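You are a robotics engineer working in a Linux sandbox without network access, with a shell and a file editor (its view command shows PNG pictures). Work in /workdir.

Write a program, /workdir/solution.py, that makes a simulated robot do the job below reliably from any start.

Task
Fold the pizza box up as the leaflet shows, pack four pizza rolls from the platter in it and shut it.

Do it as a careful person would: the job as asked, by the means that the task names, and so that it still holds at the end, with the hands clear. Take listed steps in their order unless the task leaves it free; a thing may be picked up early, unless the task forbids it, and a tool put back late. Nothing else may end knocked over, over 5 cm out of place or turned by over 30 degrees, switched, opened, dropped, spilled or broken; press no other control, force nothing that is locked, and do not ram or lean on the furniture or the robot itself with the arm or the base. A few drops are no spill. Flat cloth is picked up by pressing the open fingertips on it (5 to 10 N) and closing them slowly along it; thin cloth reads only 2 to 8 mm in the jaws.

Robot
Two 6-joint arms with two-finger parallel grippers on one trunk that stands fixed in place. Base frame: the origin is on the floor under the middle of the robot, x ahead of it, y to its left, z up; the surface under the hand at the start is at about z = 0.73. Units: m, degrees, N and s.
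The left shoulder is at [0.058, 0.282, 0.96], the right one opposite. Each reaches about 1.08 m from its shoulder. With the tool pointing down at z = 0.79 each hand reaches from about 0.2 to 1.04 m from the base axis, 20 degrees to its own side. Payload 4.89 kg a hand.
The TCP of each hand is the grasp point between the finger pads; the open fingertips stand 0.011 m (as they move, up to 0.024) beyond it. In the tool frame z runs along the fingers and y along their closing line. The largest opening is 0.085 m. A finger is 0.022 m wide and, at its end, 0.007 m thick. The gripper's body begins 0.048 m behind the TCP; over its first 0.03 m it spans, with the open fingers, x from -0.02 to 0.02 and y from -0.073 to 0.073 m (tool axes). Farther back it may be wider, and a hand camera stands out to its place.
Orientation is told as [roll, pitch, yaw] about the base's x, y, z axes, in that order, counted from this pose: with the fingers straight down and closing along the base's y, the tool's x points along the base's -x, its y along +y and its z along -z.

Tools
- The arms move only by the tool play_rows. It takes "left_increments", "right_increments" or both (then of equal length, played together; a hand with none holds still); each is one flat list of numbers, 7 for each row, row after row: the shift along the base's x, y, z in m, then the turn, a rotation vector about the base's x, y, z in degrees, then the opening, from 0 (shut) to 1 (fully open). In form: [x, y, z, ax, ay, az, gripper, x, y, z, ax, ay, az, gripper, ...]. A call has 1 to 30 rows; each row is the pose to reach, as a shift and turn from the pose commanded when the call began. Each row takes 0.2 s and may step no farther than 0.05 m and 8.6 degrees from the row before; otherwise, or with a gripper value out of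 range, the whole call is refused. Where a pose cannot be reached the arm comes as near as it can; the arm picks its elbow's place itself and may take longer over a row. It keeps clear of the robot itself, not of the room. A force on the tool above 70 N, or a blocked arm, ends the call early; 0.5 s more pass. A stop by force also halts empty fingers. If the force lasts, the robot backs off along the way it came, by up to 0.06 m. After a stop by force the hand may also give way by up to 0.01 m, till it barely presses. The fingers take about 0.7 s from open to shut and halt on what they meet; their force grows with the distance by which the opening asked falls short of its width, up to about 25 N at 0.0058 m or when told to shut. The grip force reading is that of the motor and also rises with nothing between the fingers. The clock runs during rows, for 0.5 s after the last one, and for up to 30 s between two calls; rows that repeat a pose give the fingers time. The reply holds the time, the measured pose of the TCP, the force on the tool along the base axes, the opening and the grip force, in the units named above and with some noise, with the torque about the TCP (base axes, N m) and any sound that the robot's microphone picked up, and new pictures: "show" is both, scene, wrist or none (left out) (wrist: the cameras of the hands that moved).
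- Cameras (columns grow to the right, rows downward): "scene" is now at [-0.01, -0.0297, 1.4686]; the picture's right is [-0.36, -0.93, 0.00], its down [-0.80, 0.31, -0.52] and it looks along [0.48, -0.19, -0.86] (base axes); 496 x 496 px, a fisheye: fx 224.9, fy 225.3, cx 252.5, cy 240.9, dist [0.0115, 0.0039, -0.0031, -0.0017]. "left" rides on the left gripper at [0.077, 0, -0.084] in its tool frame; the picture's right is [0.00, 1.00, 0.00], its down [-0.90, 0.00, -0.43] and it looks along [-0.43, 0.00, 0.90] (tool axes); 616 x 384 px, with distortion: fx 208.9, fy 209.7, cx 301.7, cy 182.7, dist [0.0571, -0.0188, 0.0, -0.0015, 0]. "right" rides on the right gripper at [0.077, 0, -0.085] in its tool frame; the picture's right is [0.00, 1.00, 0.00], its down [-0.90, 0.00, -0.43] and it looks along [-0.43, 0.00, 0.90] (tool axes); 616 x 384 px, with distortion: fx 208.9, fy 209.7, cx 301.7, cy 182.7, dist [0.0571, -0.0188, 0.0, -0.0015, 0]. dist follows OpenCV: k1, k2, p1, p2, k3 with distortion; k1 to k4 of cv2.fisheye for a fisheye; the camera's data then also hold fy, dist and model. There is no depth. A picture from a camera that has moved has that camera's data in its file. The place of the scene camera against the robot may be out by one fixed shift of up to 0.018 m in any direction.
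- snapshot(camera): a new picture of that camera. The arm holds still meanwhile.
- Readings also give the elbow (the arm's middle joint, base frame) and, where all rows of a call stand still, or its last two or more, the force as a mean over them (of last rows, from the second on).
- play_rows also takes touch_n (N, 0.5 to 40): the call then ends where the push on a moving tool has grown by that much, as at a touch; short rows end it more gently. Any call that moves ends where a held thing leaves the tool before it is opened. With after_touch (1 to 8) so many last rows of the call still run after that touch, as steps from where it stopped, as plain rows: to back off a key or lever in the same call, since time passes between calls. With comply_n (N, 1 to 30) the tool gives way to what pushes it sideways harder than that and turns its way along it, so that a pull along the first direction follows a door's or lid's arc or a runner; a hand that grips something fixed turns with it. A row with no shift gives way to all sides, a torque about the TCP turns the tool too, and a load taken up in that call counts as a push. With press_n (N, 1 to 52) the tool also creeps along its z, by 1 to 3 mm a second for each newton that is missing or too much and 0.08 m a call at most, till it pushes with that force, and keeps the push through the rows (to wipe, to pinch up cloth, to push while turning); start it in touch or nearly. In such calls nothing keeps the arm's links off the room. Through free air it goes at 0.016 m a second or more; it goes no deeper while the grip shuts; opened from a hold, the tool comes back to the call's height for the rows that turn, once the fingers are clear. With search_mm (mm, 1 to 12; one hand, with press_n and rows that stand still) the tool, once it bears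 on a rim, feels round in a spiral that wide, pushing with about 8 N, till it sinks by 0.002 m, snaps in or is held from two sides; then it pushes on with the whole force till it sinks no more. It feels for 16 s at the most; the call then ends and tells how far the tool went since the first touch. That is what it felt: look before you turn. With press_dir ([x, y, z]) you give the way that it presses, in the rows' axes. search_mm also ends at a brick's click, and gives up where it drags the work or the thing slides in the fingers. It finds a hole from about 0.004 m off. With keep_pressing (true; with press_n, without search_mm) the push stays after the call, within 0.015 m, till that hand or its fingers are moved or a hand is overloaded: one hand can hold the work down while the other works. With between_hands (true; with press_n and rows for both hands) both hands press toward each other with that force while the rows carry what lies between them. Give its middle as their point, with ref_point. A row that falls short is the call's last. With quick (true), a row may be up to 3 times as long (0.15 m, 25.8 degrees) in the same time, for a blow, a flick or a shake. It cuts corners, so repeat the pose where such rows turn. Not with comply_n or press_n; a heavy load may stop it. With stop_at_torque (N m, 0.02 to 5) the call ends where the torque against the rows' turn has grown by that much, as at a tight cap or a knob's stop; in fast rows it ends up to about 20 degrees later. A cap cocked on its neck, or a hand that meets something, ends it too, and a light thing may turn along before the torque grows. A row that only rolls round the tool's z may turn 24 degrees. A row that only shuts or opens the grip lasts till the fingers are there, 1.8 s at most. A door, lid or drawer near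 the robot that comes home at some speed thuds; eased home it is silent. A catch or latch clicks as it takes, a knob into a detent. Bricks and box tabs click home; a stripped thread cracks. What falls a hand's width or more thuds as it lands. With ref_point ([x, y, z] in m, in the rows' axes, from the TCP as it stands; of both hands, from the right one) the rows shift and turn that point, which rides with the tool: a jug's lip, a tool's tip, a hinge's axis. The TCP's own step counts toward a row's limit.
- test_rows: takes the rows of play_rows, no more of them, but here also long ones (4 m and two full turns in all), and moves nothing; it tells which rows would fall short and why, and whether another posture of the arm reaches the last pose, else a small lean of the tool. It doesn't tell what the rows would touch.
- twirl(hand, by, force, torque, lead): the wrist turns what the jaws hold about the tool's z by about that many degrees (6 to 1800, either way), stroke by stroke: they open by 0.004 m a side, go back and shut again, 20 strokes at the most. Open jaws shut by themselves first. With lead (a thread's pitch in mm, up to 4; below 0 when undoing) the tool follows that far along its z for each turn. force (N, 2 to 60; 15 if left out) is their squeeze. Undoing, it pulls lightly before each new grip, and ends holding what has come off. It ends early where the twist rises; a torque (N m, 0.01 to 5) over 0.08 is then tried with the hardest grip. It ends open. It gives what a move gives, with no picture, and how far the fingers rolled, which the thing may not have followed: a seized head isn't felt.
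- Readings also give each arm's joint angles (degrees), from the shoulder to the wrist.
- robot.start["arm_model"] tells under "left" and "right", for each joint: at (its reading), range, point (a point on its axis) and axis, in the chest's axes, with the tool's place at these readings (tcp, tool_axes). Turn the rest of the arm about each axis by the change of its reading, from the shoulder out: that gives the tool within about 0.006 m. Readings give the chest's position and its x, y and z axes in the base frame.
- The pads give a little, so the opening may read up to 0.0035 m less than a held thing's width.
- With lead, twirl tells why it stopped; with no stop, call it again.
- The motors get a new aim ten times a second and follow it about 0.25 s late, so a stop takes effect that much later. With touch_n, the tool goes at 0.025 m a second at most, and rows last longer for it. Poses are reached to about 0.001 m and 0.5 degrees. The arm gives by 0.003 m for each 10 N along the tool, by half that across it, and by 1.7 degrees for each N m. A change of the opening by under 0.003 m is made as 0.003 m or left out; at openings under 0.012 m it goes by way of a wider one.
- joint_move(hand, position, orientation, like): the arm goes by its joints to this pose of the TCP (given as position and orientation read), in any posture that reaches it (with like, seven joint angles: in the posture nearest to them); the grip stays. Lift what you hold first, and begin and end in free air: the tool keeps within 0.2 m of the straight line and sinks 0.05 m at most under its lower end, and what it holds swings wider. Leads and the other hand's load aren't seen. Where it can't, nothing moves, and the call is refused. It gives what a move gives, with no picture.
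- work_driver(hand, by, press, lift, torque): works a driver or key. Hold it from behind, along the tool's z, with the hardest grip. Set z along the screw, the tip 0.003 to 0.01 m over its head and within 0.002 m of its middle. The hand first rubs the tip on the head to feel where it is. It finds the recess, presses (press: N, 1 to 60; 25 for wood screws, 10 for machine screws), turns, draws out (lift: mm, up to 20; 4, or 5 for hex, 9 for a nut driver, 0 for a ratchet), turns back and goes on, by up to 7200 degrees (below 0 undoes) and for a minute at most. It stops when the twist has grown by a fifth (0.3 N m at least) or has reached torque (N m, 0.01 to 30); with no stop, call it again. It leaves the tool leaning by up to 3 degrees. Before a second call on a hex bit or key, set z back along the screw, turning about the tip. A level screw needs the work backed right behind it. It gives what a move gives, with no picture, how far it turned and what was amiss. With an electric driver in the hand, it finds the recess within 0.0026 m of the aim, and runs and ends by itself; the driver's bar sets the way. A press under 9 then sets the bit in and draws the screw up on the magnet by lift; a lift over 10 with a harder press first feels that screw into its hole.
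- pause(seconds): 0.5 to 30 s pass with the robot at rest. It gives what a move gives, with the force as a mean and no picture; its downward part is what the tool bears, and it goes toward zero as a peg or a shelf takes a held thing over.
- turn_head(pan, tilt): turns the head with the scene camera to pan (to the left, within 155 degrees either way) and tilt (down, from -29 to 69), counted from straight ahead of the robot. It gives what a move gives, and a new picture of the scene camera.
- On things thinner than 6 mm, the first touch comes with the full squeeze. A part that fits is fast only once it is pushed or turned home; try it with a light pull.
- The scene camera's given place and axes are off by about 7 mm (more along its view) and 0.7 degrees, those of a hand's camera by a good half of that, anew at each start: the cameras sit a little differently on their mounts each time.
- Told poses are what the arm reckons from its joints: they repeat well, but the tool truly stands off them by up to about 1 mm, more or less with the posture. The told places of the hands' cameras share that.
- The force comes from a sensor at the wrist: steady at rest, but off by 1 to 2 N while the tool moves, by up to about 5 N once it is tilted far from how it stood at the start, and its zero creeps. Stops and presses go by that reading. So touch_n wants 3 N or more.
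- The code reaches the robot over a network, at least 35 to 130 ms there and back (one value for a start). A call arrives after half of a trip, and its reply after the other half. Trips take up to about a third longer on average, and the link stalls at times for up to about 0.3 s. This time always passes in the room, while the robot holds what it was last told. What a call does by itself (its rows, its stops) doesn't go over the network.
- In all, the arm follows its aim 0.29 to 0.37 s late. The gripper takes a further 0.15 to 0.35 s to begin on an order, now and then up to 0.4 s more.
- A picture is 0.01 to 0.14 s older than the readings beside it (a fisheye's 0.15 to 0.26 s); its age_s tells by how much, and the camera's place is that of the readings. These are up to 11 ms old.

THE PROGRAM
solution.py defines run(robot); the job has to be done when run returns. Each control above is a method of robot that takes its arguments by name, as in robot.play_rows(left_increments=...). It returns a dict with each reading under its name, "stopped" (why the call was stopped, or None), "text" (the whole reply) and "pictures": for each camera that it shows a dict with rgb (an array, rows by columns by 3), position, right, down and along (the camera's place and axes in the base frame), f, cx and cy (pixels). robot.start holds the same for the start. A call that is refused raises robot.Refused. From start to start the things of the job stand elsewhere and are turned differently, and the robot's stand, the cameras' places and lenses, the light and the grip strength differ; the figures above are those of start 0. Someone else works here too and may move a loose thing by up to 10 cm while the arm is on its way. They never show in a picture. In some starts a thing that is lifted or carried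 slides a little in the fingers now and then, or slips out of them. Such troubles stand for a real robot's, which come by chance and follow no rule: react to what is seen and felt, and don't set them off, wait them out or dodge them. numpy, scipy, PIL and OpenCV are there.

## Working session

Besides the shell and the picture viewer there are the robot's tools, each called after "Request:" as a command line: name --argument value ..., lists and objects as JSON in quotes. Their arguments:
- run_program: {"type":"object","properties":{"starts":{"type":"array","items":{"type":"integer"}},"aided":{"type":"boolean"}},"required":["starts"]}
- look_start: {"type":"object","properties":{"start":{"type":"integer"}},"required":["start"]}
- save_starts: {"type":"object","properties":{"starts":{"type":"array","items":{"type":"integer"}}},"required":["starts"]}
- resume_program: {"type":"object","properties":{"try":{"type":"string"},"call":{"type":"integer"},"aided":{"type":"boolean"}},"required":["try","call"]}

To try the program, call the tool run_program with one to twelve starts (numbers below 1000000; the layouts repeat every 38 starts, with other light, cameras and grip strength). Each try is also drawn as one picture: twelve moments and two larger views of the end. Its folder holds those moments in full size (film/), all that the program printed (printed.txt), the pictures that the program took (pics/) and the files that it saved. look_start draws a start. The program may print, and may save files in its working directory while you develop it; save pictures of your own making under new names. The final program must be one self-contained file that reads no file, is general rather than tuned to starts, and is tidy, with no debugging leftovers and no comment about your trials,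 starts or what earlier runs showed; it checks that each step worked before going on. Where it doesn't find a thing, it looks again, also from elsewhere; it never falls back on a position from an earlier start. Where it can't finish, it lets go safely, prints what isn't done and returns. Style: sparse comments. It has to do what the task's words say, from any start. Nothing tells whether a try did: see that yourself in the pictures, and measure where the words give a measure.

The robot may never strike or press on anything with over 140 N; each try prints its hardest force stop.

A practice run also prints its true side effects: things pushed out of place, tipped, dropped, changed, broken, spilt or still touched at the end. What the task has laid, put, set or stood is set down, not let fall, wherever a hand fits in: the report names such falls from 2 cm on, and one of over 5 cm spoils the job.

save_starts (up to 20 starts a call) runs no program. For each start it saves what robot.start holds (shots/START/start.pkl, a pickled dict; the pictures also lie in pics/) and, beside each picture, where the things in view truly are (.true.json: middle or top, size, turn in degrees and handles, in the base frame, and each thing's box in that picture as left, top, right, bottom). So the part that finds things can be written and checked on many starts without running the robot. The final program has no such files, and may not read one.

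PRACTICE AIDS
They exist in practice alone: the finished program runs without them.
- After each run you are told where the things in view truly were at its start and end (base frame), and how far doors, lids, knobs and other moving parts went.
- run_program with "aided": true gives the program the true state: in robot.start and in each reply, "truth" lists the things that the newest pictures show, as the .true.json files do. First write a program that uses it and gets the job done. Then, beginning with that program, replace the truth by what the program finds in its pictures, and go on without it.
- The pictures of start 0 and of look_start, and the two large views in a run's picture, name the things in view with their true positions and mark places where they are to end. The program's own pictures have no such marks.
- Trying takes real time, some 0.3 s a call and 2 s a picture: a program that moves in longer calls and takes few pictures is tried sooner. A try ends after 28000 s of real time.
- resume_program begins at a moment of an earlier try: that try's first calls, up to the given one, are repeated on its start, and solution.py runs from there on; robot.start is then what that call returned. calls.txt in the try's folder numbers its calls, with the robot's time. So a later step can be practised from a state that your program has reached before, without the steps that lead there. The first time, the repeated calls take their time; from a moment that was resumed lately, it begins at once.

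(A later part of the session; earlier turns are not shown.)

```bash
cd /workdir && cat src/f_setup.py src/i_shut.py src/c_plan.py
```

```text
# ---------------------------------------------------------------- finding and placing the blank

def find_blank(bench):
    """Search the table for the flat blank, with the hands and the head moved if it is not seen at first."""
    hands, pictures = bench.hands, bench.robot.start['pictures']
    for ahead, aside, pan in ((0.5, 0.2, 0), (0.65, 0.15, -25), (0.55, 0.35, 25), (None, None, None)):
        views = {name: View(bench.cameras[name], picture) for name, picture in pictures.items()}
        close = [views[hand] for hand in HANDS]
        box = fit(close, search(views.values(), Box((0.64, 0.02, 0)), 0.44, 176))
        found, seen = agreement(close, box, tolerance=3)
        if found > max(50, 0.55 * seen):
            bench.box = box
            for name, picture in pictures.items():
                bench.cameras[name].balance(picture, box)
            return
        if ahead:
            goals = {hand: Pose((ahead, -END[hand] * aside, TABLE + 0.36), tool(180), OPEN) for hand in HANDS}
            hands.travel(goals, ABOVE_LEAFLET)
            bench.robot.turn_head(pan=pan, tilt=55)
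            pictures = {name: bench.view(name).picture for name in bench.cameras}
    raise Setback('the blank is not found')


def survey(bench):
    """Map the table, the platter and the leaflet from high above the blank."""
    goals = {}
    for hand, y in ((LEFT, -0.2), (RIGHT, 0.2)):
        pose = fingertip(bench.box, (0.03, y, ABOVE_LEAFLET), tool(0), OPEN)
        offset = (pose.position - bench.hands.arms[hand].base) * [1, 1, 0]
        distance = np.linalg.norm(offset)
        goals[hand] = pose.shifted(offset * (np.clip(distance, 0.42, 0.8) / distance - 1))
    bench.hands.travel(goals, ABOVE_LEAFLET)
    views = [bench.view(name) for name in bench.cameras]
    box = track(views[1:], bench.box, (), 4)
    if box is None:
        find_blank(bench)
        raise Setback('the blank was lost from sight')
    bench.box = box
    bench.ground = Ground(views, box)


def astride(hand, sx, pose, play):
    """The fingertips on the table, one on either side of the outer corner of an ear."""
    sy, gap = END[hand], 0.037
    corner = np.abs(PANELS['ear', sx, sy].corners).max(0)[:2] + play + (FINGER_HALF - gap / 2) / np.sqrt(2)
    return fingertip(Box(pose), (*corner * (sx, sy), 0.0005), tool(45 * sx * sy), gap)


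def slide_blank(bench, goal):
    """Slide the flat blank toward a pose, held between two opposite corners."""
    hands, ground = bench.hands, bench.ground

    def cage(sx, way, play, height=0.0):
        return {hand: [astride(hand, -END[hand] * sx, pose, play).shifted(height * Z) for pose in way] for hand in HANDS}

    def feasible(sx, way):
        """How many poses of the way the hands can follow, and the room they have."""
        margins = [[hands.arms[hand].margin(pose.position, pose.axes) for pose in path]
                   for height in (0, 0.1) for hand, path in cage(sx, way, 0.009, height).items()]
        tips = np.array([pose.position for path in cage(sx, way, 0.02).values() for pose in path])
        room = min(ground.at(ground.leaflet, tips).min() - 0.02, ground.at(ground.platter, tips).min(), np.min(margins))
        return np.cumprod(np.min(margins, 0) > -0.003).sum(), room

    way = np.linspace(bench.box.pose, goal, 16)
    sx = max((1, -1), key=lambda sx: feasible(sx, way))
    way = way[:max(2, feasible(sx, way)[0])]
    hands.travel({hand: path[0] for hand, path in cage(sx, way[:1], 0.009, 0.1).items()}, HOVER)
    if bench.look(leeway=np.inf) > 0.015:
        return
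    way, bench.box = np.linspace(bench.box.pose, way[-1], 10), Box(way[-1])
    hands.move(cage(sx, way[:1], 0.009, 0.02), 0.03)
    hands.move(cage(sx, way[:1], 0.009), SLOW, rest=1)
    hands.move(cage(sx, way, 0.0015), STEADY, rest=1)
    hands.move(cage(sx, way[-1:], 0.009, 0.1), 0.03, rest=1)
    bench.look(leeway=np.inf)


def slide_by_side(bench, goal, sides):
    """Slide the box to a pose by one of its standing sides."""
    hands = bench.hands

    def astraddle(hand, sx, pose, gap, height=0.028):
        return fingertip(Box(pose), (sx * HALF_X, END[hand] * 0.01, height), tool(CAMERA_SIDE[hand]), gap)

    def margin(choice):
        poses = [astraddle(*choice, pose, 0, 0.09) for pose in np.linspace(bench.box.pose, goal, 5)]
        return min(hands.arms[choice[0]].margin(pose.position, pose.axes) for pose in poses)

    def aside(pose):
        above = fingertip(Box(pose), (0, -END[hand] * 0.17, bench.clearance()), tool(-CAMERA_SIDE[hand]), 0.05)
        return hands.within_reach(OTHER[hand], above)

    lid_up = bench.angle('back') > 25
    hand, sx = max(itertools.product([LEFT] if lid_up else HANDS, sides), key=margin)
    bench.travel({hand: astraddle(hand, sx, bench.box.pose, 0.034, 0.09), OTHER[hand]: aside(bench.box.pose)})
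    if bench.look(leeway=np.inf) > 0.012:
        return
    way = np.linspace(bench.box.pose, goal, 8)
    hands.move({hand: [astraddle(hand, sx, way[0], 0.034, height) for height in (0.08, 0.028)]}, STEADY)
    hands.move({hand: [astraddle(hand, sx, way[0], 0)]}, rest=5)
    if hands.measured(hand).gap < 0.0015:
        raise Setback('the side is not between the fingers')
    bench.box = Box(goal, bench.box.angles)
    hands.move({hand: [astraddle(hand, sx, pose, 0) for pose in way], OTHER[hand]: [*map(aside, way)]}, STEADY, rest=1)
    hands.move({hand: [astraddle(hand, sx, goal, 0.034)]}, rest=3)
    hands.move({hand: [astraddle(hand, sx, goal, 0.034, HOVER)]}, 0.03, rest=1)
    bench.look(leeway=np.inf)


def slide_to_workplace(bench, stage):
    """Bring the box to where both hands reach all that the stage needs."""
    for _ in range(4):
        sides = [sx for sx in (-1, 1) if bench.angle(('side', sx)) > 72 and bench.angle('lid') < 50]
        flat = max(bench.box.angles.values()) < 9
        goal = choose_workplace(bench.box, stage, bench.ground, bench.hands.arms) if flat or sides else None
        if goal is None:
            return
        bench.let_go()
        if flat:
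            slide_blank(bench, goal)
        else:
            slide_by_side(bench, goal, sides)
    raise Setback('the box does not come to a place within reach')


def calibrate(bench):
    """Learn how the hand cameras sit on their mounts from several views of the flat blank."""
    views, box = [], bench.box
    for camera, height, left_y, right_y in ((0, 0.16, -0.08, 0.2), (0, 0.05, -0.1, 0.25),
                                            (90, 0.13, -0.1, 0.22), (90, 0.05, -0.04, 0.12)):
        bench.hands.travel({hand: fingertip(box, (0, y, height), tool(END[hand] * camera), OPEN)
                            for hand, y in ((LEFT, left_y), (RIGHT, right_y))}, 0.05)
        views += [bench.view(hand) for hand in HANDS]
    mounts = [bench.cameras[hand].mount for hand in HANDS]
    box = fit(views, box, reaches=(14, 10, 6, 4, 2.5, 2, 2), mounts=mounts)
    if any(found < 0.6 * seen for found, seen in (agreement([view], box) for view in views)):
        for mount in mounts:
            mount[:] = 0
        raise Setback('the views of the blank do not agree')
    bench.box, bench.tolerance = box, 2.0


def set_up(bench):
    if bench.box is None:
        find_blank(bench)
    survey(bench)
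    slide_to_workplace(bench, FOLDING)
    calibrate(bench)


# ---------------------------------------------------------------- shutting

def on_lid(box, lid, x, along, above=0.0, back=90):
    """Box-frame point on the outer face of the lid, at these angles of the lid and the back wall."""
    return box.changed({'back': back, 'lid': lid}).point('lid', (x, HALF_Y + WALL + along, -above))


def block(bench, hand, height):
    """Set a hand's fingertips against its own end of the box, so that the box cannot slide that way."""
    sy = END[hand]

    def pose(away):
        return fingertip(bench.box, (0, sy * (HALF_Y + away), height), tool(CAMERA_SIDE[hand], (0, sy), 25), 0.07,
                         edge=-sy * Y)

    bench.hands.travel({hand: pose(0.03).shifted(0.05 * Z)}, HOVER if hand == LEFT else bench.clearance())
    bench.hands.move({hand: [pose(0.02), pose(0.002)]}, STEADY, rest=1)
    return [pose(0.025), pose(0.025).shifted(0.09 * Z)]


def inspect_lid(bench):
    """Look at a lid that is nearly shut, with the fingers together so that they do not hide its edges."""
    bench.hands.travel({hand: bench.lookout(hand, END[hand] * 0.12, 0.18).opened(0.015) for hand in HANDS}, 0.18)
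    bench.look()


def tuck_wings(bench):
    """Tip the lid forward, push a wing in with each hand and lower the lid until the sides hold the wings."""
    hands = bench.hands
    bench.look()
    if bench.angle('back') > 75 and bench.angle('lid') > 55:
        return
    box, back, lid = bench.box, bench.angle('back'), min(bench.angle('lid'), 35)

    def pose(hand, lid, out, above=0.0, back=90, along=0.15, lean=37):
        """The inner fingertip on the lid and the outer one beside the wing."""
        sx = -END[hand]
        axes = turn(X, -min(55, 0.6 * (180 - back - lid))) @ tool(CAMERA_SIDE[hand], (sx, 0), lean)
        point = on_lid(box, lid, sx * (LID_X + CARD / 2 + out - 0.05 * cos(37)), along, above, back)
        return fingertip(box, point, axes, 0.05, -sx * X, -Y)

    def both(*places):
        return {hand: [pose(hand, *place) for place in places] for hand in HANDS}

    unblock = block(bench, LEFT, 0.02)
    bench.travel({RIGHT: pose(RIGHT, lid, 0.022, 0.04, back, 0.22, 12)})
    bench.expect({'back': 50, 'lid': 22})
    rising = [pose(RIGHT, lid, 0.022, 0, b, lean=np.interp(b, [back, 90], [12, 37])) for b in np.linspace(back, 90, 10)]
    hands.move({RIGHT: [pose(RIGHT, lid, 0.022, 0.03, back, lean=12)] + rising + [pose(RIGHT, 35, 0.022)]}, 0.02, rest=1)
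    hands.move({LEFT: unblock}, 0.03)
    hands.move({LEFT: [pose(LEFT, 35, 0.03, 0.04, along=0.25), pose(LEFT, 35, 0.026, 0.03), pose(LEFT, 35, 0.022, 0.012)]}, 0.03)
    for push in (-0.009, -0.013, -0.016):
        hands.move(both((35, 0.022), (35, push)), SLOW, rest=1)
        lowered = hands.move(both(*((a, push) for a in range(38, 71, 4))), SLOW, touch_n=7)
        if lowered:
            break
        hands.move(both((35, push), (35, 0.022)), SLOW)
    last = 70 if lowered else 35
    hands.move(both((last, 0.022), (last, 0.03, 0.06)), STEADY, rest=1)
    if not lowered:
        raise Setback('a wing catches on its side')
    bench.expect({'back': 90, 'lid': 68, **dict.fromkeys(WINGS, 88)})
    inspect_lid(bench)
    if bench.angle('back') < 75 or bench.angle('lid') < 55:
        raise Setback('the wings do not hold the lid')


def shut_lid(bench):
    """Guide the flap in behind the front wall and press the lid home."""
    hands, box = bench.hands, bench.box

    def guiding(lid, out, above=0.0):
        """The inner fingertip on the lid and the outer one in front of the flap."""
        point = on_lid(box, lid, 0, LID_LENGTH + CARD / 2 + out - 0.04 * cos(32), above)
        return fingertip(box, point, tool(0, (0, -1), lid - 58), 0.04, Y)

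    def pressing(height):
        return fingertip(box, (0, -0.06, height), tool(-90), 0.07)

    unblock = block(bench, RIGHT, 0.04)
    lid = bench.angle('lid')
    bench.expect({'back': 90})
    if lid < 80:
        bench.travel({LEFT: guiding(lid, 0.018, 0.045)})
        hands.move({LEFT: [guiding(lid, 0.018, 0.005), guiding(70, 0.014), guiding(70, -0.007)]}, SLOW, rest=1)
        lowered = hands.move({LEFT: [guiding(a, -0.007) for a in range(72, 81, 2)]}, 0.004, touch_n=6)
        hands.move({LEFT: [guiding(78, 0.012, 0.003), guiding(78, 0.015, 0.04)]}, STEADY, rest=1)
        if not lowered:
            raise Setback('the flap catches on the front wall')
    hands.travel({LEFT: pressing(0.1)}, HOVER)
    hands.move({LEFT: [pressing(0.085)]}, STEADY)
    hands.move({LEFT: [pressing(WALL + 0.0005)]}, SLOW, touch_n=10)
    hands.wait(4)
    bench.expect({'back': 90, 'lid': 90})
    hands.move({LEFT: [pressing(0.1)], RIGHT: unblock}, STEADY, rest=1)
    inspect_lid(bench)
    if bench.angle('back') < 84 or bench.angle('back') + bench.angle('lid') < 175:
        raise Setback('the lid does not stay shut')

# ---------------------------------------------------------------- tool poses and reach

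class Pose:
    """Place and axes of a TCP in the base frame, with the opening of the jaws."""

    def __init__(self, position, axes, gap):
        self.position, self.axes, self.gap = np.asarray(position, float), axes, gap

    def shifted(self, by):
        return Pose(self.position + by, self.axes, self.gap)

    def opened(self, gap):
        return Pose(self.position, self.axes, gap)

    def tip(self):
        return self.position + self.axes[:, 2] * finger_length(self.gap)


def finger_length(gap):
    """How far the fingertips stand beyond the TCP; they swing forward as the jaws shut."""
    return np.sqrt(0.0567 ** 2 - (gap / 2 - 0.0055) ** 2) - 0.0325


def tool(camera, toward=(0, 0), lean=0.0):
    """Axes of a tool that points down, its camera on the side given by an angle, its top leaning toward (x, y)."""
    return turn(np.cross(Z, [*toward, 0.0]), lean) @ turn(Z, camera) @ np.diag([1.0, -1.0, -1.0])


class Arm:
    """Kinematics of an elbow-up arm, enough to tell how comfortably it reaches a pose."""

    def __init__(self, start, hand):
        model = start['arm_model'][hand]
        points, axes = np.array(model['point']), np.array(model['axis'])
        self.base = points[0] + start['chest position']
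        self.offset = (points[0] - points[5]) @ axes[1]
        self.wrist = np.linalg.norm(points[6] - points[5]) / np.sqrt(2)
        self.hand = (model['tcp'] - points[5]) @ np.array(model['tool_axes'])[2]
        self.length = sum(np.linalg.norm(np.cross(points[j] - points[i], axes[1])) for i, j in ((1, 3), (3, 4)))

    def posture(self, position, axes):
        """Distance from shoulder to wrist, and the roll of the last joint."""
        along = axes[..., 2]
        centre = position - self.hand * along - self.base
        radius = np.maximum(np.hypot(centre[..., 0], centre[..., 1]), abs(self.offset))
        heading = np.arctan2(centre[..., 1], centre[..., 0]) + np.arcsin(self.offset / radius)
        ahead = np.stack([np.cos(heading), np.sin(heading), 0 * heading], -1)
        link = unit(np.cross(along, np.cross(Z, ahead)))
        wrist = centre - self.wrist * link
        roll = np.degrees(np.arctan2((link * axes[..., 1]).sum(-1), -(link * axes[..., 0]).sum(-1)))
        return np.hypot((wrist * ahead).sum(-1), wrist[..., 2]), roll

    def margin(self, position, axes):
        """How far (m) the arm is from its full stretch, from the trunk and from the stop of its wrist."""
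        stretch, roll = self.posture(position, axes)
        radius = np.linalg.norm((position - self.hand * axes[..., 2] - self.base)[..., :2], axis=-1)
        limits = self.length - 0.004 - stretch, radius - 0.295, position[..., 0] - 0.26, (170 - np.abs(roll)) / 300
        return np.min(np.broadcast_arrays(*limits), 0)


# ---------------------------------------------------------------- where to work

def patches(mask, least):
    """The convex hulls of the sizeable patches of a mask."""
    mask = cv2.morphologyEx(mask.astype(np.uint8), cv2.MORPH_OPEN, np.ones((3, 3), np.uint8))
    contours = cv2.findContours(mask, cv2.RETR_EXTERNAL, cv2.CHAIN_APPROX_SIMPLE)[0]
    return [cv2.convexHull(c) for c in contours if cv2.contourArea(c) >= least]


def best_rectangle(gains):
    """Corners of the rectangle round the middle of a map that gathers the most gain."""
    size = len(gains)
    middle, best = size // 2, (-np.inf, None)
    for angle in np.arange(0, 90, 1.0):
        warp = cv2.getRotationMatrix2D((middle, middle), angle, 1)
        turned = cv2.warpAffine(gains, warp, (size, size), borderValue=-1)
        limits = [(middle - 20, middle + 20)] * 2
        for axis in (0, 1, 0, 1):
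            sums = np.cumsum(np.take(turned, range(*limits[1 - axis]), 1 - axis).sum(1 - axis))
            limits[axis] = sums[:middle].argmin(), middle + sums[middle:].argmax()
        gain = turned[slice(*limits[0]), slice(*limits[1])].sum()
        if gain > best[0]:
            corners = np.array([(limits[1][i], limits[0][j], 1) for i, j in ((0, 0), (0, 1), (1, 1), (1, 0))])
            best = gain, corners @ cv2.invertAffineTransform(warp).T
    return np.int32(np.rint(best[1]))


class Ground:
    """Maps of the distance to the table's edge, to the platter and to the leaflet."""

    CELL, SIZE = 0.005, 300

    def __init__(self, views, box):
        self.corner = box.pose[:2] - self.CELL * self.SIZE / 2
        cells = grid(np.arange(self.SIZE), np.arange(self.SIZE)).reshape(self.SIZE, self.SIZE, 2)[..., ::-1]
        points = np.dstack([self.corner + cells * self.CELL, np.full(cells.shape[:2], TABLE)])
        wood, blue, pale, card, light = np.zeros((5, self.SIZE, self.SIZE), bool)
        for view in views:
            pixels, origin = view.project(points), view.camera()[0]
            rgb = view.sample(pixels, view.rgb)
            wood |= is_wood(rgb, view.level)
            light |= rgb.max(2) > 0.5 * view.level
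            if view.name != 'scene':
                hit = np.isfinite(cast(box.frames(), origin, unit(points - origin).reshape(-1, 3))[0])
                hit = cv2.dilate(hit.reshape(wood.shape).astype(np.uint8), np.ones((5, 5), np.uint8)) > 0
                blue |= is_blue(rgb, view.level)
                pale |= (view.sample(pixels) > 0.55) & ~hit
                card |= hit
        gains = np.select([wood, card, light | blue], [1.0, 0.5, -0.1], -1.0)
        gains *= np.exp(-((points[..., :2] - place(box.pose, [0, 0.07, 0])[:2]) ** 2).sum(2) / 0.4 ** 2)
        table = self.filled([best_rectangle(gains.astype(np.float32))])
        inland = cv2.erode(table, np.ones((5, 5), np.uint8)) > 0
        platter = self.filled(sorted(patches(blue & inland, 100), key=cv2.contourArea)[-1:])
        leaflet = self.filled(patches(pale & ~wood & inland & (platter == 0), 100))
        self.table = self.distance(table) - self.distance(1 - table)
        self.platter = self.distance(1 - platter) - self.distance(platter)
        self.leaflet = self.distance(1 - leaflet) - self.distance(leaflet)

    def filled(self, hulls):
        mask = np.zeros((self.SIZE, self.SIZE), np.uint8)
        for hull in hulls:
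            cv2.fillConvexPoly(mask, hull, 1)
        return mask

    def distance(self, mask):
        return np.minimum(cv2.distanceTransform(mask, cv2.DIST_L2, 5) * self.CELL, 1.0)

    def at(self, field, points):
        cells = np.clip(np.rint((points[..., :2] - self.corner) / self.CELL), 0, self.SIZE - 1).astype(int)
        return field[cells[..., 1], cells[..., 0]]

    def bare(self, points):
        return self.at(np.minimum(self.table, np.minimum(self.platter, self.leaflet)), points) > 0.015


class Stage:
    """What a part of the job needs, in the box frame: tool poses, and places that need table or free room."""

    def __init__(self, poses, borne, fingers, wrists, then=None):
        self.poses, self.then = poses, then
        self.borne, self.fingers, self.wrists = (np.c_[points, np.zeros(len(points))]
                                                 for points in (borne, fingers, wrists))

    def awkwardness(self, poses, ground, arms):
        """How badly each pose of the box lacks reach, table under it or room around it (m squared)."""
        def lack(field, points, wanted):
            return shortfall(ground.at(field, place(poses, points)), wanted)

        yaws = turn(Z, poses[:, 2])
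        margins = np.stack([arms[hand].margin(place(poses, np.array(tip) - 0.02 * axes[:, 2]), yaws @ axes)
                            for hand, tip, axes in self.poses], -1)
        askew = np.abs(wrap(poses[:, 2] - easy_yaw(poses)))[:, None]
        return (8 * shortfall(margins, 0.015) + 0.1 * shortfall(margins, 0.05) + 2e-5 * shortfall(YAW_PLAY + 2, askew)
                + lack(ground.table, self.borne, 0.015) + 0.01 * lack(ground.table, self.fingers, 0.0)
                + 2 * lack(ground.platter, self.fingers, 0.02) + 2 * lack(ground.leaflet, self.fingers, 0.04)
                + lack(ground.leaflet, self.wrists, 0.0) + 0.02 * lack(ground.leaflet, self.wrists, 0.04))


def shortfall(values, wanted):
    return (np.maximum(0, wanted - values) ** 2).sum(-1)


def easy_yaw(poses):
    """The turn of the box at which the two arms keep best clear of each other."""
    return 160 + 110 * poses[:, 1]


def both_sides(*points):
    return [(sx * x, y) for x, y in points for sx in (-1, 1)]


CAMERA_SIDE = {LEFT: -90, RIGHT: 90}
YAW_PLAY, WORTH_A_SLIDE = 12, 0.022 ** 2
SHUTTING = Stage(
    poses=[(LEFT, (0.1, -0.04, 0.1), tool(-90, (1, 0), 37)), (RIGHT, (-0.1, -0.04, 0.1), tool(90, (-1, 0), 37)),
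           (LEFT, (-0.04, 0.04, 0.1), tool(-90)), (LEFT, (0, -0.12, 0.02), tool(-90, (0, -1), 25)),
           (RIGHT, (0, 0.3, 0.08), tool(0, (0, 1), 35))],
    borne=both_sides((0.1, -0.1), (0.1, 0.1)),
    fingers=both_sides((0.11, -0.11), (0.11, 0), (0.11, 0.11), (0.11, 0.25), (0, -0.14)),
    wrists=[(-0.26, -0.06), (-0.26, 0.045)])
CREASING = Stage(
    poses=[(RIGHT, (0.12, 0.245, 0.02), tool(90, (1, 0), 33)), (RIGHT, (-0.12, 0.245, 0.02), tool(90, (-1, 0), 33)),
           (RIGHT, (0, 0.355, 0.02), tool(0, (0, 1), 33)), (LEFT, (0, 0.18, 0.09), tool(-90, (0, -1), 20))],
    borne=both_sides((0.1, -0.09), (0.1, 0.1), (0.08, 0.25), (0, 0.3)),
    fingers=both_sides((0.09, -0.095), (0, -0.095), (0.09, 0.05), (0.15, 0.2), (0.15, 0.29), (0.07, 0.37)),
    wrists=[(-0.26, 0.14), (-0.26, 0.25)], then=SHUTTING)
FOLDING = Stage(
    poses=[(LEFT, (0, -0.185, 0), tool(0, (0, -1), 25)), (LEFT, (0, -0.075, 0.06), tool(0, (0, -1), 40)),
           (LEFT, (-0.156, -0.13, 0.065), tool(-90, (1, 0), 9)), (LEFT, (0.137, -0.14, 0.02), tool(-90, (-1, 0), 6)),
           (RIGHT, (-0.13, 0.045, 0.02), tool(90, (-1, 0), 33)), (RIGHT, (0.13, 0.045, 0.02), tool(90, (1, 0), 33)),
           (RIGHT, (0.137, 0.14, 0.02), tool(90, (-1, 0), 6))],
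    borne=both_sides((0.1, -0.1), (0.1, 0.1), (0, -0.19), (0, 0.2)),
    fingers=both_sides((0, -0.235), (0.085, -0.2), (0.137, -0.15), (0.15, -0.05), (0.17, 0.045), (0.137, 0.15),
                       (0.125, 0.29), (0.07, 0.36)),
    wrists=[(-0.26, -0.06), (-0.26, 0.045), (-0.26, 0.14), (-0.2, -0.2), (0, -0.3)], then=CREASING)


def choose_workplace(box, stage, ground, arms):
    """The best pose to which the box can be slid straight; None if it is about as well placed as it is."""
    present = stage.awkwardness(box.pose[None], ground, arms)[0]
    if present < WORTH_A_SLIDE:
        return None
    poses = grid(np.arange(0.4, 0.75, 0.01), box.pose[1] + span(0.32, 0.01), span(YAW_PLAY, 3))
    poses[:, 2] = box.pose[2] + wrap(poses[:, 2] + easy_yaw(poses) - box.pose[2])
    costs = stage.awkwardness(poses, ground, arms)
    ranks, later = costs + 2e-4 * np.linalg.norm((poses - box.pose) * [1, 1, 0.004], axis=1), stage.then
    while later:
        ranks += 0.2 * np.minimum(later.awkwardness(poses, ground, arms), 3 * WORTH_A_SLIDE)
        later = later.then
    obstacles, corners = np.minimum(ground.platter, ground.leaflet), box.corners()
    room = np.minimum(ground.at(obstacles, place(box.pose, corners)) - 0.004, 0.012)
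    for best in np.argsort(ranks):
        if (ground.at(obstacles, place(np.linspace(box.pose, poses[best], 12), corners)) >= room).all():
            worth = present - costs[best] > WORTH_A_SLIDE and box.distance(poses[best]) > 0.012
            return poses[best] if worth else None
```

```bash
cd /workdir && cat ev.py dev.py ed.py rep.sh mv.sh; ls runs | tail -20
```

```text
# ev.py RUN[_startN][/NNN]...: offline check of track() on saved looks; prints only the poor ones unless V=1
from dev import *
import sys,time,os
n_all=0
for pat in sys.argv[1:]:
  r,_,n=pat.partition('/')
  for f in sorted(glob.glob('runs/%s*/look%s.pkl'%(r,n or '*'))):
    d=load(f); t=d['true']; p=d['prior']; names=set(d['names'])
    if d['who'] in ('survey','slide_to_workplace'): continue
    if t and d['fresh']: t=t.changed({n:p.angles[n] for n in PANELS if n not in d['fresh']+['base']})
    try: G=ground_of(f)
    except Exception: G=ground_of('runs/042_start0/x')
    t0=time.time(); g=track(d['views'],p,names,2.0,G); a='%s/%s %s %s'%(f.split('/')[1],f[-7:-4],d['who'],[SHORT[n] for n in names]); n_all+=1
    if g is None: print(a,'LOST'); continue
    bad=False
    if t:
        e=turn(Z,t.pose[2]).T@[*(g.pose-t.pose)[:2],0]*1000; a+=' err %.1f %.1f %.1f '%(e[0],e[1],wrap(g.pose[2]-t.pose[2]))
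        bad=np.abs(e).max()>3 or any(abs(g.angles[n]-t.angles[n])>8 for n in d['fresh'] or [])
    if bad or os.environ.get('V'): print(a,'%d/%d'%agreement(d['views'],g,tolerance=2),ang(g,t,4),'%.1fs'%(time.time()-t0))
print(n_all,'looks')
# dev helpers: loads the src parts as one module
import glob, numpy as np, cv2, json, pickle
from PIL import Image
src=''.join(open(f).read() for f in sorted(glob.glob('/workdir/src/[a-y]_*.py')))
exec(compile(src,'src','exec'))
np.set_printoptions(precision=4,suppress=True,linewidth=200)
import cam
def overlay(view,box,scale=2,reach=3):
    im=cv2.resize(view.picture['rgb'],None,fx=scale,fy=scale,interpolation=cv2.INTER_CUBIC)
    o=Outline(view,box); m=o.match(reach)
    for p,d,s in zip(o.pixels,m,o.seen):
        c=(0,200,0) if abs(d)<1.2 else (255,0,0) if s else (80,80,255)
        cv2.circle(im,tuple(int(x) for x in ((p+.5)*scale-.5)*16),int(16*1.3),c,-1,cv2.LINE_AA,4)
    return im if view.name=='scene' else im[::-1,::-1]
def sheet(ims,cols,path='tmp/a.png'):
    w=max(m.shape[1] for m in ims); h=max(m.shape[0] for m in ims)
    W=np.zeros((h*((len(ims)+cols-1)//cols),w*cols,3),np.uint8)
    for i,m in enumerate(ims): W[h*(i//cols):,w*(i%cols):][:m.shape[0],:m.shape[1]]=m
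    Image.fromarray(W).save(path)
def truepose(T):
    b=T['pizza box']; yaw=b['yaw']
    K={'back wall':(0,.0915),'front wall':(0,-.0915),'left side':(-.0865,0),'right side':(.0865,0),'lid':(0,.1425),'lid flap':(0,.3155)}
    A=[(0,0)];Bq=[b['centre'][:2]]
    for k,v in K.items():
        if 'pizza box '+k in T and abs(T['pizza box '+k]['pivot'][2]-.7315)<.002: A.append(v); Bq.append(T['pizza box '+k]['pivot'][:2])
    A=np.array(A,float);Bq=np.array(Bq)
    if len(A)>2:
        a=(A-A.mean(0))@[1,1j]; c=(Bq-Bq.mean(0))@[1,1j]; y2=np.degrees(np.angle((c*a.conj()).sum()))
        yaw+=np.clip(wrap(y2-yaw),-.5,.5)
    o=(Bq-A@turn(Z,yaw)[:2,:2].T).mean(0)
    return np.array([o[0],o[1],yaw])
SHORT=dict(zip(['back',('ear',-1,1),('ear',1,1),('ear',-1,-1),('ear',1,-1),'lid',('wing',-1),('wing',1),('side',-1),('side',1),'flap','inner','top','front','base'],'BW LBE RBE LFE RFE LID LW RW LS RS FL IW WT FW TILT'.split()))
LONG={v:k for k,v in SHORT.items()}
def load(f):
    if not f.endswith('pkl'):
        r,n=f.split('/'); f=glob.glob('/workdir/runs/%s_*/look%03d.pkl'%(r,int(n)))[0]
    d=pickle.load(open(f,'rb')); views=[]
    for name,pic,mount,tint in d['pics']:
        c=Camera(name); c.mount=mount; c.tint=tint; views.append(View(c,pic))
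    mk=lambda b:b and Box(b['pose'],b['angles'])
    d['views']=views; d['fresh']=d['true'] and d['true'].get('fresh'); d['prior']=mk(d['prior']); d['true']=mk(d['true']); return d
def ang(b,ref=None,thr=3): return ' '.join('%s=%.0f'%(SHORT[n],b.angles[n])+('/%.0f'%ref.angles[n] if ref else '') for n in SHORT if abs(b.angles[n]-(ref.angles[n] if ref else 0))>thr)
def wire(view,box,scale=3,crop=None,names=None):
    im=cv2.resize(view.picture['rgb'],None,fx=scale,fy=scale,interpolation=cv2.INTER_CUBIC); fr=box.frames(); o=view.camera()[0]
    for n in names or PANELS:
        R,s=fr[n]; c=PANELS[n].corners
        for dz,col in ((0,(255,0,0)),(CARD,(0,160,255))):
            pts=np.concatenate([np.linspace(a,b,12) for a,b in zip(c,np.roll(c,-1,0))])+[0,0,dz]
            p=view.project(pts@R.T+s)
            cv2.polylines(im,[np.int32(((p+.5)*scale-.5)*16)],True,col,1,cv2.LINE_AA,4)
    im=im if view.name=='scene' else im[::-1,::-1]
    return im if crop is None else im[crop[1]*scale:crop[3]*scale,crop[0]*scale:crop[2]*scale]
def ground_of(f):
    import os
    g=Ground.__new__(Ground); g.__dict__.update(pickle.load(open(sorted(glob.glob(os.path.dirname(f)+'/state*.pkl'))[0],'rb'))['ground']); return g
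def sub(f,a,b):
    f='/workdir/src/'+f; s=open(f).read(); assert s.count(a)==1,(f,a,s.count(a)); open(f,'w').write(s.replace(a,b))
def redef(f,name,text):
    import re
    f='/workdir/src/'+f; s=open(f).read()
    m=re.search(r'^( *)(def|class) %s\b'%name,s,re.M); ind=len(m[1]); lines=s[m.start():].split('\n'); k=1
    while k<len(lines) and (not lines[k].strip() or len(lines[k])-len(lines[k].lstrip())>ind): k+=1
    while not lines[k-1].strip(): k-=1
    open(f,'w').write(s[:m.start()]+'\n'.join([text.strip('\n')]+lines[k:]))
#!/bin/bash
# rep.sh RUN: troubles per start
for d in /workdir/runs/$1_*; do echo "== $(basename $d) $(grep '^\[' $d/log.txt | tail -1 | cut -c1-70)"; grep -E 'BAD|^[a-zA-Z]|^   #' $d/log.txt | grep -vE 'survey|slide_to_workplace [0-9]|put_roll stopped.*changed by|click' | cut -c1-${2:-150}; done
#!/bin/bash
# mv.sh [L|R|B] [from] [to] [run]: moves of the last run
d=$(ls -d /workdir/runs/${4} /workdir/runs/${4}* 2>/dev/null | head -1); [ -z "$4" ] && d=$(ls -d /workdir/runs/* | tail -1)
awk -v a=${2:-0} -v b=${3:-9999} '{n=substr($1,2)+0} n>=a&&n<=b' $d/moves.txt | sed -E 's/ stopped in row ([0-9]+).*held thing.*/ HT\1/; s/^(#[0-9]+ t[0-9]+) [a-z_]+\./\1 /' | { if [ "$1" = L ]; then sed -E 's/ R\([^)]*\) F\([^)]*\) g[0-9.]+//'; elif [ "$1" = R ]; then sed -E 's/ L\([^)]*\) F\([^)]*\) g[0-9.]+//'; else cat; fi; }
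045_start31
046_start22
047_start13
047_start18
047_start2
047_start22
047_start31
047_start5
048_start2
048_start22
048_start31
048_start5
049_start11
049_start18
049_start2
049_start22
049_start31
049_start5
050_start22
050_start5
```

```bash
cd /workdir && ./mv.sh L 140 175 049_start31 | cut -c1-170; grep -n "" runs/049_start31/log.txt | sed -n 25,130p | cut -c1-170
```

```text
#140 t280 roll_over L(-0.4 -78.1 10.3) F(1.4 0.4 3.0) g31.3 HT6
#141 t281 roll_over L(-0.5 -80.7 10.3) F(-0.8 -0.0 5.0) g26.7
#142 t283 roll_over L(-0.2 -81.8 10.7) F(-2.2 4.7 1.7) g24.8
#143 t284 roll_over L(-0.3 -82.2 10.9) F(-1.5 9.6 2.8) g24.0
#144 t287 roll_over L(-0.2 -83.3 10.8) F(-1.7 13.4 2.3) g23.2
#145 t288 roll_over L(-0.4 -85.3 11.1) F(-1.1 8.1 0.5) g19.2
#146 t290 roll_over L(-0.3 -86.4 11.3) F(-1.8 6.0 -4.9) g16.5
#147 t292 roll_over L(-0.1 -87.1 12.6) F(-0.4 0.8 7.5) g15.9
#148 t295 grip L(0.0 -87.1 15.9) F(-0.5 -0.6 1.1) g50.5
#149 t297 roll_over L(0.0 -91.8 120.0) F(0.4 -0.2 0.7) g50.5
#152 t300 grip L(1.5 -89.8 122.9) F(0.4 -0.8 0.7) g62.4
#153 t301 back_off L(1.8 -89.7 203.1) F(0.3 -0.5 0.6) g62.4
#154 t303 let_go L(1.1 -89.8 202.3) F(0.5 -0.1 0.2) g62.4 HT4
#155 t304 let_go L(1.1 -89.8 202.3) F(0.7 -0.4 0.3) g62.4
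#156 t306 grip L(1.1 -89.8 202.4) F(0.4 -0.3 0.3) g62.4
#157 t307 back_off L(1.1 -89.7 202.3) F(0.6 0.0 0.3) g62.4
#158 t313 travel L(0.6 -79.3 266.8) F(0.5 -0.4 1.3) g15.1
#161 t317 travel L(-0.1 -134.7 119.7) F(-0.2 -0.7 1.4) g50.0
#164 t320 hold L(0.1 -134.7 119.7) F(-0.3 -0.2 0.5) g50.0
#165 t322 press L(0.7 -134.6 120.2) F(-0.3 0.1 0.5) g50.0
#168 t325 let_go L(-0.1 -134.5 119.7) F(-0.6 0.2 0.5) g50.0 HT4
#169 t326 let_go L(-0.0 -134.6 119.8) F(-0.1 0.4 0.3) g50.0
#170 t328 travel L(0.0 -170.0 119.7) F(0.0 0.1 0.1) g50.0
#173 t331 slide_by_side L(1.4 -170.6 119.8) F(-0.2 -0.5 0.4) g50.0
#174 t333 slide_by_side L(1.4 -170.6 119.8) F(-0.5 -0.5 0.3) g50.0
#175 t337 slide_by_side L(0.4 -169.5 120.4) F(0.1 -0.1 1.0) g50.0
25:[7] #121 t226 raise the front wall [  0.579  -0.219 148.838]
26:  #137 t266 raise_front 86/96 err 0.9 0.8 0.6 FW=49/48 0.4s
27:[8] #137 t266 roll the front wall over [  0.58   -0.217 149.453]
28:  #151 t297 roll_over 77/96 err -0.1 -0.2 0.3 LFE=84/90 RFE=85/90 IW=4/104 WT=35/70 FW=40/90 BAD 0.5s
29:roll the front wall over: the tabs are not in their slots
30:  #160 t313 look_again 209/220 err 0.8 0.6 0.2 FW=89/89 0.7s
31:  #163 t317 hold 112/125 err 0.4 0.5 0.3 IW=99/104 WT=80/71 FW=90/89 0.7s
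32:  #167 t322 hold 52/68 err 0.2 0.4 0.4 IW=99/104 WT=80/71 FW=90/89 1.0s
33:[9] #167 t322 raise the back wall [  0.581  -0.216 149.479]
34:  #172 t328 slide_by_side 51/64 err -0.7 0.3 0.3 IW=99/104 WT=80/71 0.3s
35:  #179 t341 slide_by_side 71/81 err -0.3 0.6 0.4 WT=80/71 0.1s
36:  #182 t344 hold 197/197 err -0.5 1.3 0.0 WT=80/71 0.1s
37:  #186 t349 hold 139/143 err -0.4 1.5 0.0 TILT=0/0 0.2s
38:  #200 t381 hold 77/96 err -1.9 2.2 -0.2 FL=86/90 IW=99/60 WT=80/57 FW=90/52 TILT=0/0 0.3s
39:  #208 t402 hold 104/111 err -1.0 0.9 -0.2 FL=92/90 IW=99/60 TILT=0/0 0.2s
40:  #213 t410 raise_back 120/126 err -0.2 2.0 -0.1 FL=49/49 TILT=0/1 0.2s
41:[10] #213 t410 fold the flap [  0.67   -0.159 142.904]
42:  #220 t432 inspect 105/118 err -0.6 1.4 -0.1 FL=64/103 BAD 0.3s
43:[11] #220 t432 fold the left wing [  0.671  -0.157 142.986]
44:  #233 t461 inspect 111/119 err -0.2 1.0 0.0 LW=65/64 0.2s
45:[12] #233 t461 fold the right wing [  0.671  -0.158 143.003]
46:  #246 t489 inspect 98/106 err -0.3 1.1 -0.0 RW=65/65 0.2s
47:[13] #246 t489 raise the lid [  0.671  -0.158 142.946]
48:  #250 t495 hold 139/166 err 0.5 1.4 0.0 IW=99/60 WT=80/57 FW=90/52 0.1s
49:  #254 t500 hold 72/107 err 0.6 1.3 -0.0 IW=99/61 WT=80/57 FW=89/51 0.4s
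50:  #263 t529 raise_lid 141/168 err 1.0 0.7 -0.0 BW=8/8 IW=99/61 WT=80/58 FW=90/50 1.4s
51:raise the lid: the lid does not stay up
52:  #269 t541 look_again 210/232 err 0.5 0.4 -0.3 LID=3/-1 LW=60/64 IW=99/61 WT=80/58 FW=89/50 1.1s
53:  #272 t544 hold 118/138 err 0.5 1.2 0.0 IW=99/61 WT=80/58 FW=90/50 1.1s
54:  #276 t550 hold 69/97 err 0.2 1.2 -0.0 IW=99/61 WT=80/58 FW=90/50 2.2s
55:  #285 t579 raise_lid 64/88 err 2.2 -0.7 0.4 IW=99/61 WT=79/58 FW=88/50 2.4s
56:[14] #286 t583 pack the rolls [  0.671  -0.154 143.185]
57:  #289 t586 free_spots 124/137 err 0.7 -0.1 0.1 BW=48/42 LID=10/18 IW=99/61 0.1s
58:  #289 t586 free_spots
59:  #291 t590 look_for_rolls (-100 -246)e1 (-102 -329)e3 (-191 -242)e1 (-198 -326)e3
60:  #293 t592 take_roll (-100 -246)e1 (-102 -329)e3 (-194 -245)e4 (-196 -324)e2
61:  #295 t594 take_roll (-100 -246)e1 (-196 -327)e2 (-192 -244)e2 (-102 -329)e3
62:  #306 t615 free_spots 122/138 err 0.5 0.3 0.0 BW=48/42 LID=10/18 IW=99/61 0.2s
63:  #306 t615 free_spots (-31 34)e2
64:  #308 t619 take_roll (-102 -329)e3 (-199 -327)e4
65:  #310 t621 take_roll (-104 -330)e1 (-199 -327)e4
66:  #319 t637 free_spots 125/139 err 0.3 -0.0 0.0 BW=47/42 LID=10/18 IW=99/61 0.1s
67:  #319 t637 free_spots (-31 34)e2
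68:  #321 t642 look_for_rolls (-190 -243)e1 (-196 -328)e2
69:  #323 t644 look_for_rolls (-194 -326)e1 (-190 -243)e1
70:  #325 t647 look_for_rolls (-31 37)e1 (35 39)e4
71:pack the rolls: no more rolls are found
72:  #328 t652 look_again 170/194 err -0.6 1.3 -0.1 IW=99/61 WT=79/58 FW=87/50 0.1s
73:  #331 t654 free_spots 152/164 err -1.0 0.7 -0.1 IW=99/61 0.1s
74:  #331 t654 free_spots (-30 35)e1 (33 36)e2
75:  #333 t658 look_for_rolls (-188 -244)e1 (-194 -329)e2
76:  #335 t664 take_roll (-192 -328)e1 (-187 -246)e2
77:  #337 t666 take_roll (-187 -246)e2 (-195 -327)e3
78:   #342 pack_rolls.put_roll left hand out of reach, approached as far as the arm can: row 3 (row 3: joint 3 at its end (1 is at the should
79:pack the rolls: a hand cannot reach its place
80:   #347 look_again.travel left hand out of reach, approached as far as the arm can: row 8 (row 8: joint 3 at its end (1 is at the should
81:  #350 t692 look_again 189/216 err -0.6 0.6 0.1 IW=99/61 WT=79/58 FW=87/50 0.2s
82:  #353 t695 free_spots 196/213 err -1.3 1.1 -0.1 IW=99/61 0.1s
83:  #353 t695 free_spots (-30 35)e1
84:  #355 t699 look_for_rolls (-167 -238)e1 (-195 -328)e3
85:  #357 t702 look_for_rolls (-192 -328)e1 (-167 -238)e1
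86:  #359 t705 look_for_rolls (-28 37)e3 (36 38)e3
87:pack the rolls: no more rolls are found
88:  #364 t712 look_again 162/185 err -0.9 1.2 -0.2 IW=99/61 WT=80/58 FW=88/50 0.2s
89:  #367 t715 free_spots 148/161 err -1.1 1.2 -0.1 IW=99/61 0.2s
90:  #367 t715 free_spots (-30 35)e1
91:  #369 t719 look_for_rolls (-167 -239)e1 (-194 -329)e2
92:  #371 t721 look_for_rolls (-192 -328)e1 (-167 -239)e1
93:  #373 t724 look_for_rolls (-28 37)e3 (36 38)e3
94:pack the rolls: no more rolls are found
95:Not done: pack the rolls
```

```bash
cd /workdir && for s in 2 5 11 18 22 31; do echo == $s; grep -E "roll_over|raise_front" runs/049_start$s/log.txt | cut -c1-150; n=$(grep -E '^\[8\]' runs/049_start$s/log.txt | sed -E 's/.*#([0-9]+).*/\1/'); ./mv.sh L $((n+2)) $((n+12)) 049_start$s | cut -c1-130; done
```

```text
== 2
  #119 t239 raise_front 114/149 err 0.9 -1.7 -0.2 IW=22/3 WT=50/45 FW=56/47 0.9s
   #128 roll_over.grip heard: click, click
  #131 t267 roll_over 76/84 err -0.2 -2.0 0.3 FW=90/90 0.4s
#121 t251 roll_over L(-0.1 -73.3 22.4) F(-0.1 -0.2 4.6) g40.9
#122 t253 roll_over L(0.1 -77.3 9.8) F(-0.8 1.4 3.3) g30.0
#123 t254 roll_over L(0.2 -79.3 8.8) F(-1.1 4.4 0.8) g26.0
#124 t257 roll_over L(0.3 -81.2 9.0) F(-2.7 6.0 0.3) g22.4
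#125 t259 roll_over L(0.5 -83.2 9.1) F(-2.6 6.1 -2.1) g18.1
#126 t261 roll_over L(0.5 -86.9 9.4) F(0.6 6.4 -1.0) g10.8
#127 t263 roll_over L(0.5 -87.6 9.3) F(0.2 3.5 1.3) g9.1
#128 t265 grip L(0.1 -87.8 13.2) F(0.3 0.2 0.2) g50.0 heard: click, click
#129 t267 roll_over L(0.5 -91.3 120.4) F(-0.1 -0.3 -0.4) g50.0
== 5
  #119 t237 raise_front 106/126 err 2.0 -1.2 0.4 IW=21/2 WT=49/45 FW=41/48 0.4s
   #128 roll_over.grip heard: click, click
  #131 t264 roll_over 80/85 err 1.5 -1.3 0.1 LBE=84/88 RBE=84/88 FW=90/90 0.4s
#121 t249 roll_over L(-0.6 -74.2 21.4) F(0.4 0.8 3.9) g41.0
#122 t251 roll_over L(-0.3 -78.6 9.3) F(-1.0 1.9 3.1) g30.4
#123 t252 roll_over L(-0.3 -79.3 9.1) F(0.1 3.3 0.0) g26.1
#124 t254 roll_over L(0.0 -81.4 9.5) F(-1.1 6.5 0.4) g21.5
#125 t256 roll_over L(-0.0 -84.5 9.9) F(-0.3 3.5 0.1) g15.2
#126 t259 roll_over L(-0.1 -86.8 9.9) F(-1.3 8.8 2.2) g10.9
#127 t260 roll_over L(-0.1 -87.7 9.6) F(-1.5 0.5 1.6) g9.4
#128 t262 grip L(-0.2 -88.0 12.5) F(-0.0 -0.3 0.6) g49.9 heard: click, click
#129 t264 roll_over L(0.7 -91.6 120.0) F(-0.4 -0.1 0.0) g49.9
== 11
  #127 t241 raise_front 107/126 err 0.5 0.4 0.2 FW=50/48 0.4s
   #137 roll_over.grip heard: click, click
  #140 t269 roll_over 75/80 err 0.0 -0.8 -0.1 FW=90/90 0.4s
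#129 t252 roll_over L(-0.6 -74.0 24.1) F(0.4 -1.1 0.7) g40.7 HT30
#130 t254 roll_over L(-1.0 -78.6 10.6) F(1.7 -0.8 1.5) g31.0 HT7
#131 t256 roll_over L(-1.2 -80.9 9.8) F(-1.1 -1.4 2.8) g26.6
#132 t258 roll_over L(-0.9 -81.9 9.8) F(-2.6 3.8 1.0) g24.8
#133 t260 roll_over L(-0.9 -84.2 10.2) F(-2.5 6.8 -0.3) g20.5
#134 t261 roll_over L(-0.9 -87.1 10.2) F(-3.0 2.8 0.0) g14.8
#135 t263 roll_over L(-0.7 -87.8 10.2) F(-5.0 5.2 -1.5) g13.3
#136 t264 roll_over L(-0.8 -89.7 10.3) F(-2.2 -2.3 2.7) g9.4
#137 t268 grip L(-0.7 -89.3 14.0) F(-0.4 -0.1 -0.5) g50.0 heard: click, click
#138 t269 roll_over L(-0.0 -91.5 120.2) F(-1.0 0.6 -0.9) g50.0
== 18
  #146 t255 raise_front 102/111 err 0.1 1.6 -0.3 FW=46/48 0.4s
   #155 roll_over.grip heard: click, click
  #158 t282 roll_over 105/111 err -0.1 -0.9 -0.3 FW=90/90 0.4s
#148 t266 roll_over L(-0.2 -74.3 22.1) F(-1.1 -1.8 3.8) g41.8
#149 t268 roll_over L(-0.3 -79.2 10.9) F(1.0 -1.1 1.7) g31.0 HT6
#150 t270 roll_over L(-0.3 -79.8 9.8) F(-0.7 2.5 0.1) g33.8 HT4
#151 t272 roll_over L(-0.3 -83.8 9.5) F(-3.3 0.2 0.4) g21.6
#152 t274 roll_over L(-0.3 -86.1 9.8) F(-3.3 -0.2 -0.3) g16.9
#153 t276 roll_over L(-0.1 -88.9 9.6) F(0.5 -1.8 -0.2) g10.8
#154 t277 roll_over L(-0.0 -89.8 9.4) F(-1.6 -3.9 0.3) g9.4
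#155 t280 grip L(-0.4 -90.1 12.7) F(-0.7 0.4 -0.1) g50.0 heard: click, click
#156 t282 roll_over L(-0.2 -91.4 120.7) F(-0.3 0.3 0.0) g50.0
== 22
  #119 t235 raise_front 103/118 err 0.2 -0.8 0.1 FW=48/47 0.4s
   #128 roll_over.grip heard: click, click
  #131 t261 roll_over 78/83 err 0.2 -1.6 -0.0 FW=90/90 0.4s
#121 t246 roll_over L(0.1 -73.0 22.5) F(-1.8 -0.3 1.7) g39.6 HT30
#122 t248 roll_over L(0.2 -79.6 8.1) F(-0.1 2.1 3.0) g30.4
#123 t250 roll_over L(0.2 -80.1 7.9) F(-1.7 3.8 0.4) g26.4
#124 t252 roll_over L(0.2 -81.5 8.3) F(-1.5 8.4 -0.5) g23.2
#125 t253 roll_over L(0.1 -84.4 8.4) F(-1.3 8.5 -0.5) g17.6
#126 t256 roll_over L(-0.0 -87.5 8.9) F(0.4 6.7 1.3) g11.2
#127 t257 roll_over L(-0.0 -88.5 8.7) F(-0.3 3.2 1.6) g9.2
#128 t260 grip L(-0.3 -88.4 12.1) F(0.2 0.2 0.1) g50.4 heard: click, click
#129 t261 roll_over L(0.6 -92.1 119.2) F(-1.3 0.6 -0.4) g50.4
== 31
  #137 t266 raise_front 86/96 err 0.9 0.8 0.6 FW=49/48 0.4s
  #151 t297 roll_over 77/96 err -0.1 -0.2 0.3 LFE=84/90 RFE=85/90 IW=4/104 WT=35/70 FW=40/90 BAD 0.5s
#139 t277 roll_over L(-0.6 -73.6 23.0) F(0.2 0.4 5.5) g40.8
#140 t280 roll_over L(-0.4 -78.1 10.3) F(1.4 0.4 3.0) g31.3 HT6
#141 t281 roll_over L(-0.5 -80.7 10.3) F(-0.8 -0.0 5.0) g26.7
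#142 t283 roll_over L(-0.2 -81.8 10.7) F(-2.2 4.7 1.7) g24.8
#143 t284 roll_over L(-0.3 -82.2 10.9) F(-1.5 9.6 2.8) g24.0
#144 t287 roll_over L(-0.2 -83.3 10.8) F(-1.7 13.4 2.3) g23.2
#145 t288 roll_over L(-0.4 -85.3 11.1) F(-1.1 8.1 0.5) g19.2
#146 t290 roll_over L(-0.3 -86.4 11.3) F(-1.8 6.0 -4.9) g16.5
#147 t292 roll_over L(-0.1 -87.1 12.6) F(-0.4 0.8 7.5) g15.9
#148 t295 grip L(0.0 -87.1 15.9) F(-0.5 -0.6 1.1) g50.5
#149 t297 roll_over L(0.0 -91.8 120.0) F(0.4 -0.2 0.7) g50.5
```

```bash
cd /workdir && time python3 ev.py 049 2>&1 | cut -c1-170 | grep -v "start31/[23]" ; grep -h "roll_over.*heard\|tabs are not" runs/04[5-8]*/log.txt | sort | uniq -c | sort -rn | head -20
```

```text
049_start11/173 hold ['FL'] err -0.3 1.2 -0.4  124/138 FL=104/89 0.3s
049_start11/193 inspect ['FL'] err -2.5 0.9 -0.6  97/101 FL=60/103 0.3s
049_start11/314 inspect_lid ['RW', 'BW', 'LW'] err 0.5 4.2 -0.7  99/125 LW=68/88 4.0s
049_start11/328 inspect_lid ['BW'] err 1.6 4.2 -0.7  66/95 LID=84/90 3.2s
049_start18/013 slide_blank [] err 1.0 3.2 -0.3  165/188  0.3s
049_start18/188 hold ['TILT', 'FL'] err -2.7 0.1 -0.8  101/125 FL=101/90 0.2s
049_start18/200 inspect ['FL'] err -2.3 -0.2 -0.2  124/135 FL=60/103 0.2s
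049_start18/420 inspect_lid ['BW'] err 1.8 27.4 0.3  58/69 BW=73/90 LID=30/91 2.4s
049_start2/007 slide_blank [] err 3.5 -4.0 0.1  156/191  0.1s
049_start2/013 slide_blank [] err 1.9 -3.7 -0.1  126/179  0.2s
049_start2/119 raise_front ['FW'] err 0.9 -1.7 -0.2  114/149 IW=22/3 WT=50/45 FW=56/47 1.6s
049_start2/173 inspect ['FL'] err -0.1 0.4 0.1  111/126 FL=64/103 0.6s
049_start2/221 free_spots [] err 0.1 -2.4 0.2  182/187 BW=47/39 LID=12/22 0.2s
049_start2/238 free_spots [] err -0.0 -2.4 0.1  182/187 BW=45/39 LID=14/22 0.2s
049_start22/058 inspect ['RFE', 'RBE', 'RS'] err -0.0 -0.3 -0.0  129/130 RFE=-5/-18 0.6s
049_start22/175 inspect ['FL'] err -0.3 0.5 -0.1  88/95 FL=60/103 0.2s
049_start22/347 inspect_lid ['RW', 'BW', 'LW'] err 0.6 3.1 -0.1  101/115  1.3s
049_start22/361 inspect_lid ['BW'] err -1.6 1.0 -1.0  87/101 FL=92/103 1.1s
049_start31/007 slide_blank [] err 4.3 -0.3 0.6  122/190  0.3s
049_start31/013 slide_blank [] err 4.6 -0.2 0.5  126/151  0.1s
049_start31/077 inspect ['RBE', 'RFE', 'RS'] err -1.0 0.4 0.1  89/91 RFE=-12/-20 0.6s
049_start31/086 inspect ['LBE'] err -0.9 0.3 -0.0  85/89 RFE=-12/-20 0.2s
049_start31/095 inspect ['RBE'] err -1.0 0.6 -0.1  91/96 RFE=-12/-20 0.2s
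049_start31/151 roll_over ['FW'] err -0.1 -0.2 0.3  77/96 LFE=84/90 RFE=85/90 IW=4/104 WT=35/70 FW=40/90 0.8s
049_start31/163 hold ['FW'] err 0.4 0.5 0.3  112/125 IW=99/104 WT=80/71 0.8s
049_start31/167 hold ['FW'] err 0.2 0.4 0.4  52/68 IW=99/104 WT=80/71 1.7s
049_start31/172 slide_by_side [] err -0.7 0.3 0.3  51/64 IW=99/104 WT=80/71 0.5s
049_start31/179 slide_by_side [] err -0.3 0.6 0.4  71/81 WT=80/71 0.1s
049_start31/182 hold [] err -0.5 1.3 0.0  197/197 WT=80/71 0.2s
049_start5/013 slide_blank [] err -0.7 6.0 0.1  125/186  0.4s
049_start5/119 raise_front ['FW'] err 2.0 -1.2 0.4  106/126 IW=21/2 WT=49/45 FW=41/48 0.7s
049_start5/177 inspect ['FL'] err 2.2 0.5 0.1  91/94 FL=112/103 0.2s
049_start5/190 inspect ['LW'] err 1.7 1.2 0.0  100/114 FL=112/103 0.2s
049_start5/203 inspect ['RW'] err 1.1 1.2 -0.1  88/100 FL=112/103 0.2s
049_start5/262 look_again [] err 2.1 3.0 0.2  213/219  0.1s
049_start5/276 look_again [] err 2.1 4.4 0.2  207/215  0.1s
231 looks
      1    #128 roll_over.grip heard: click, click
real	1m48.305s
user	1m47.344s
sys	0m0.506s
```

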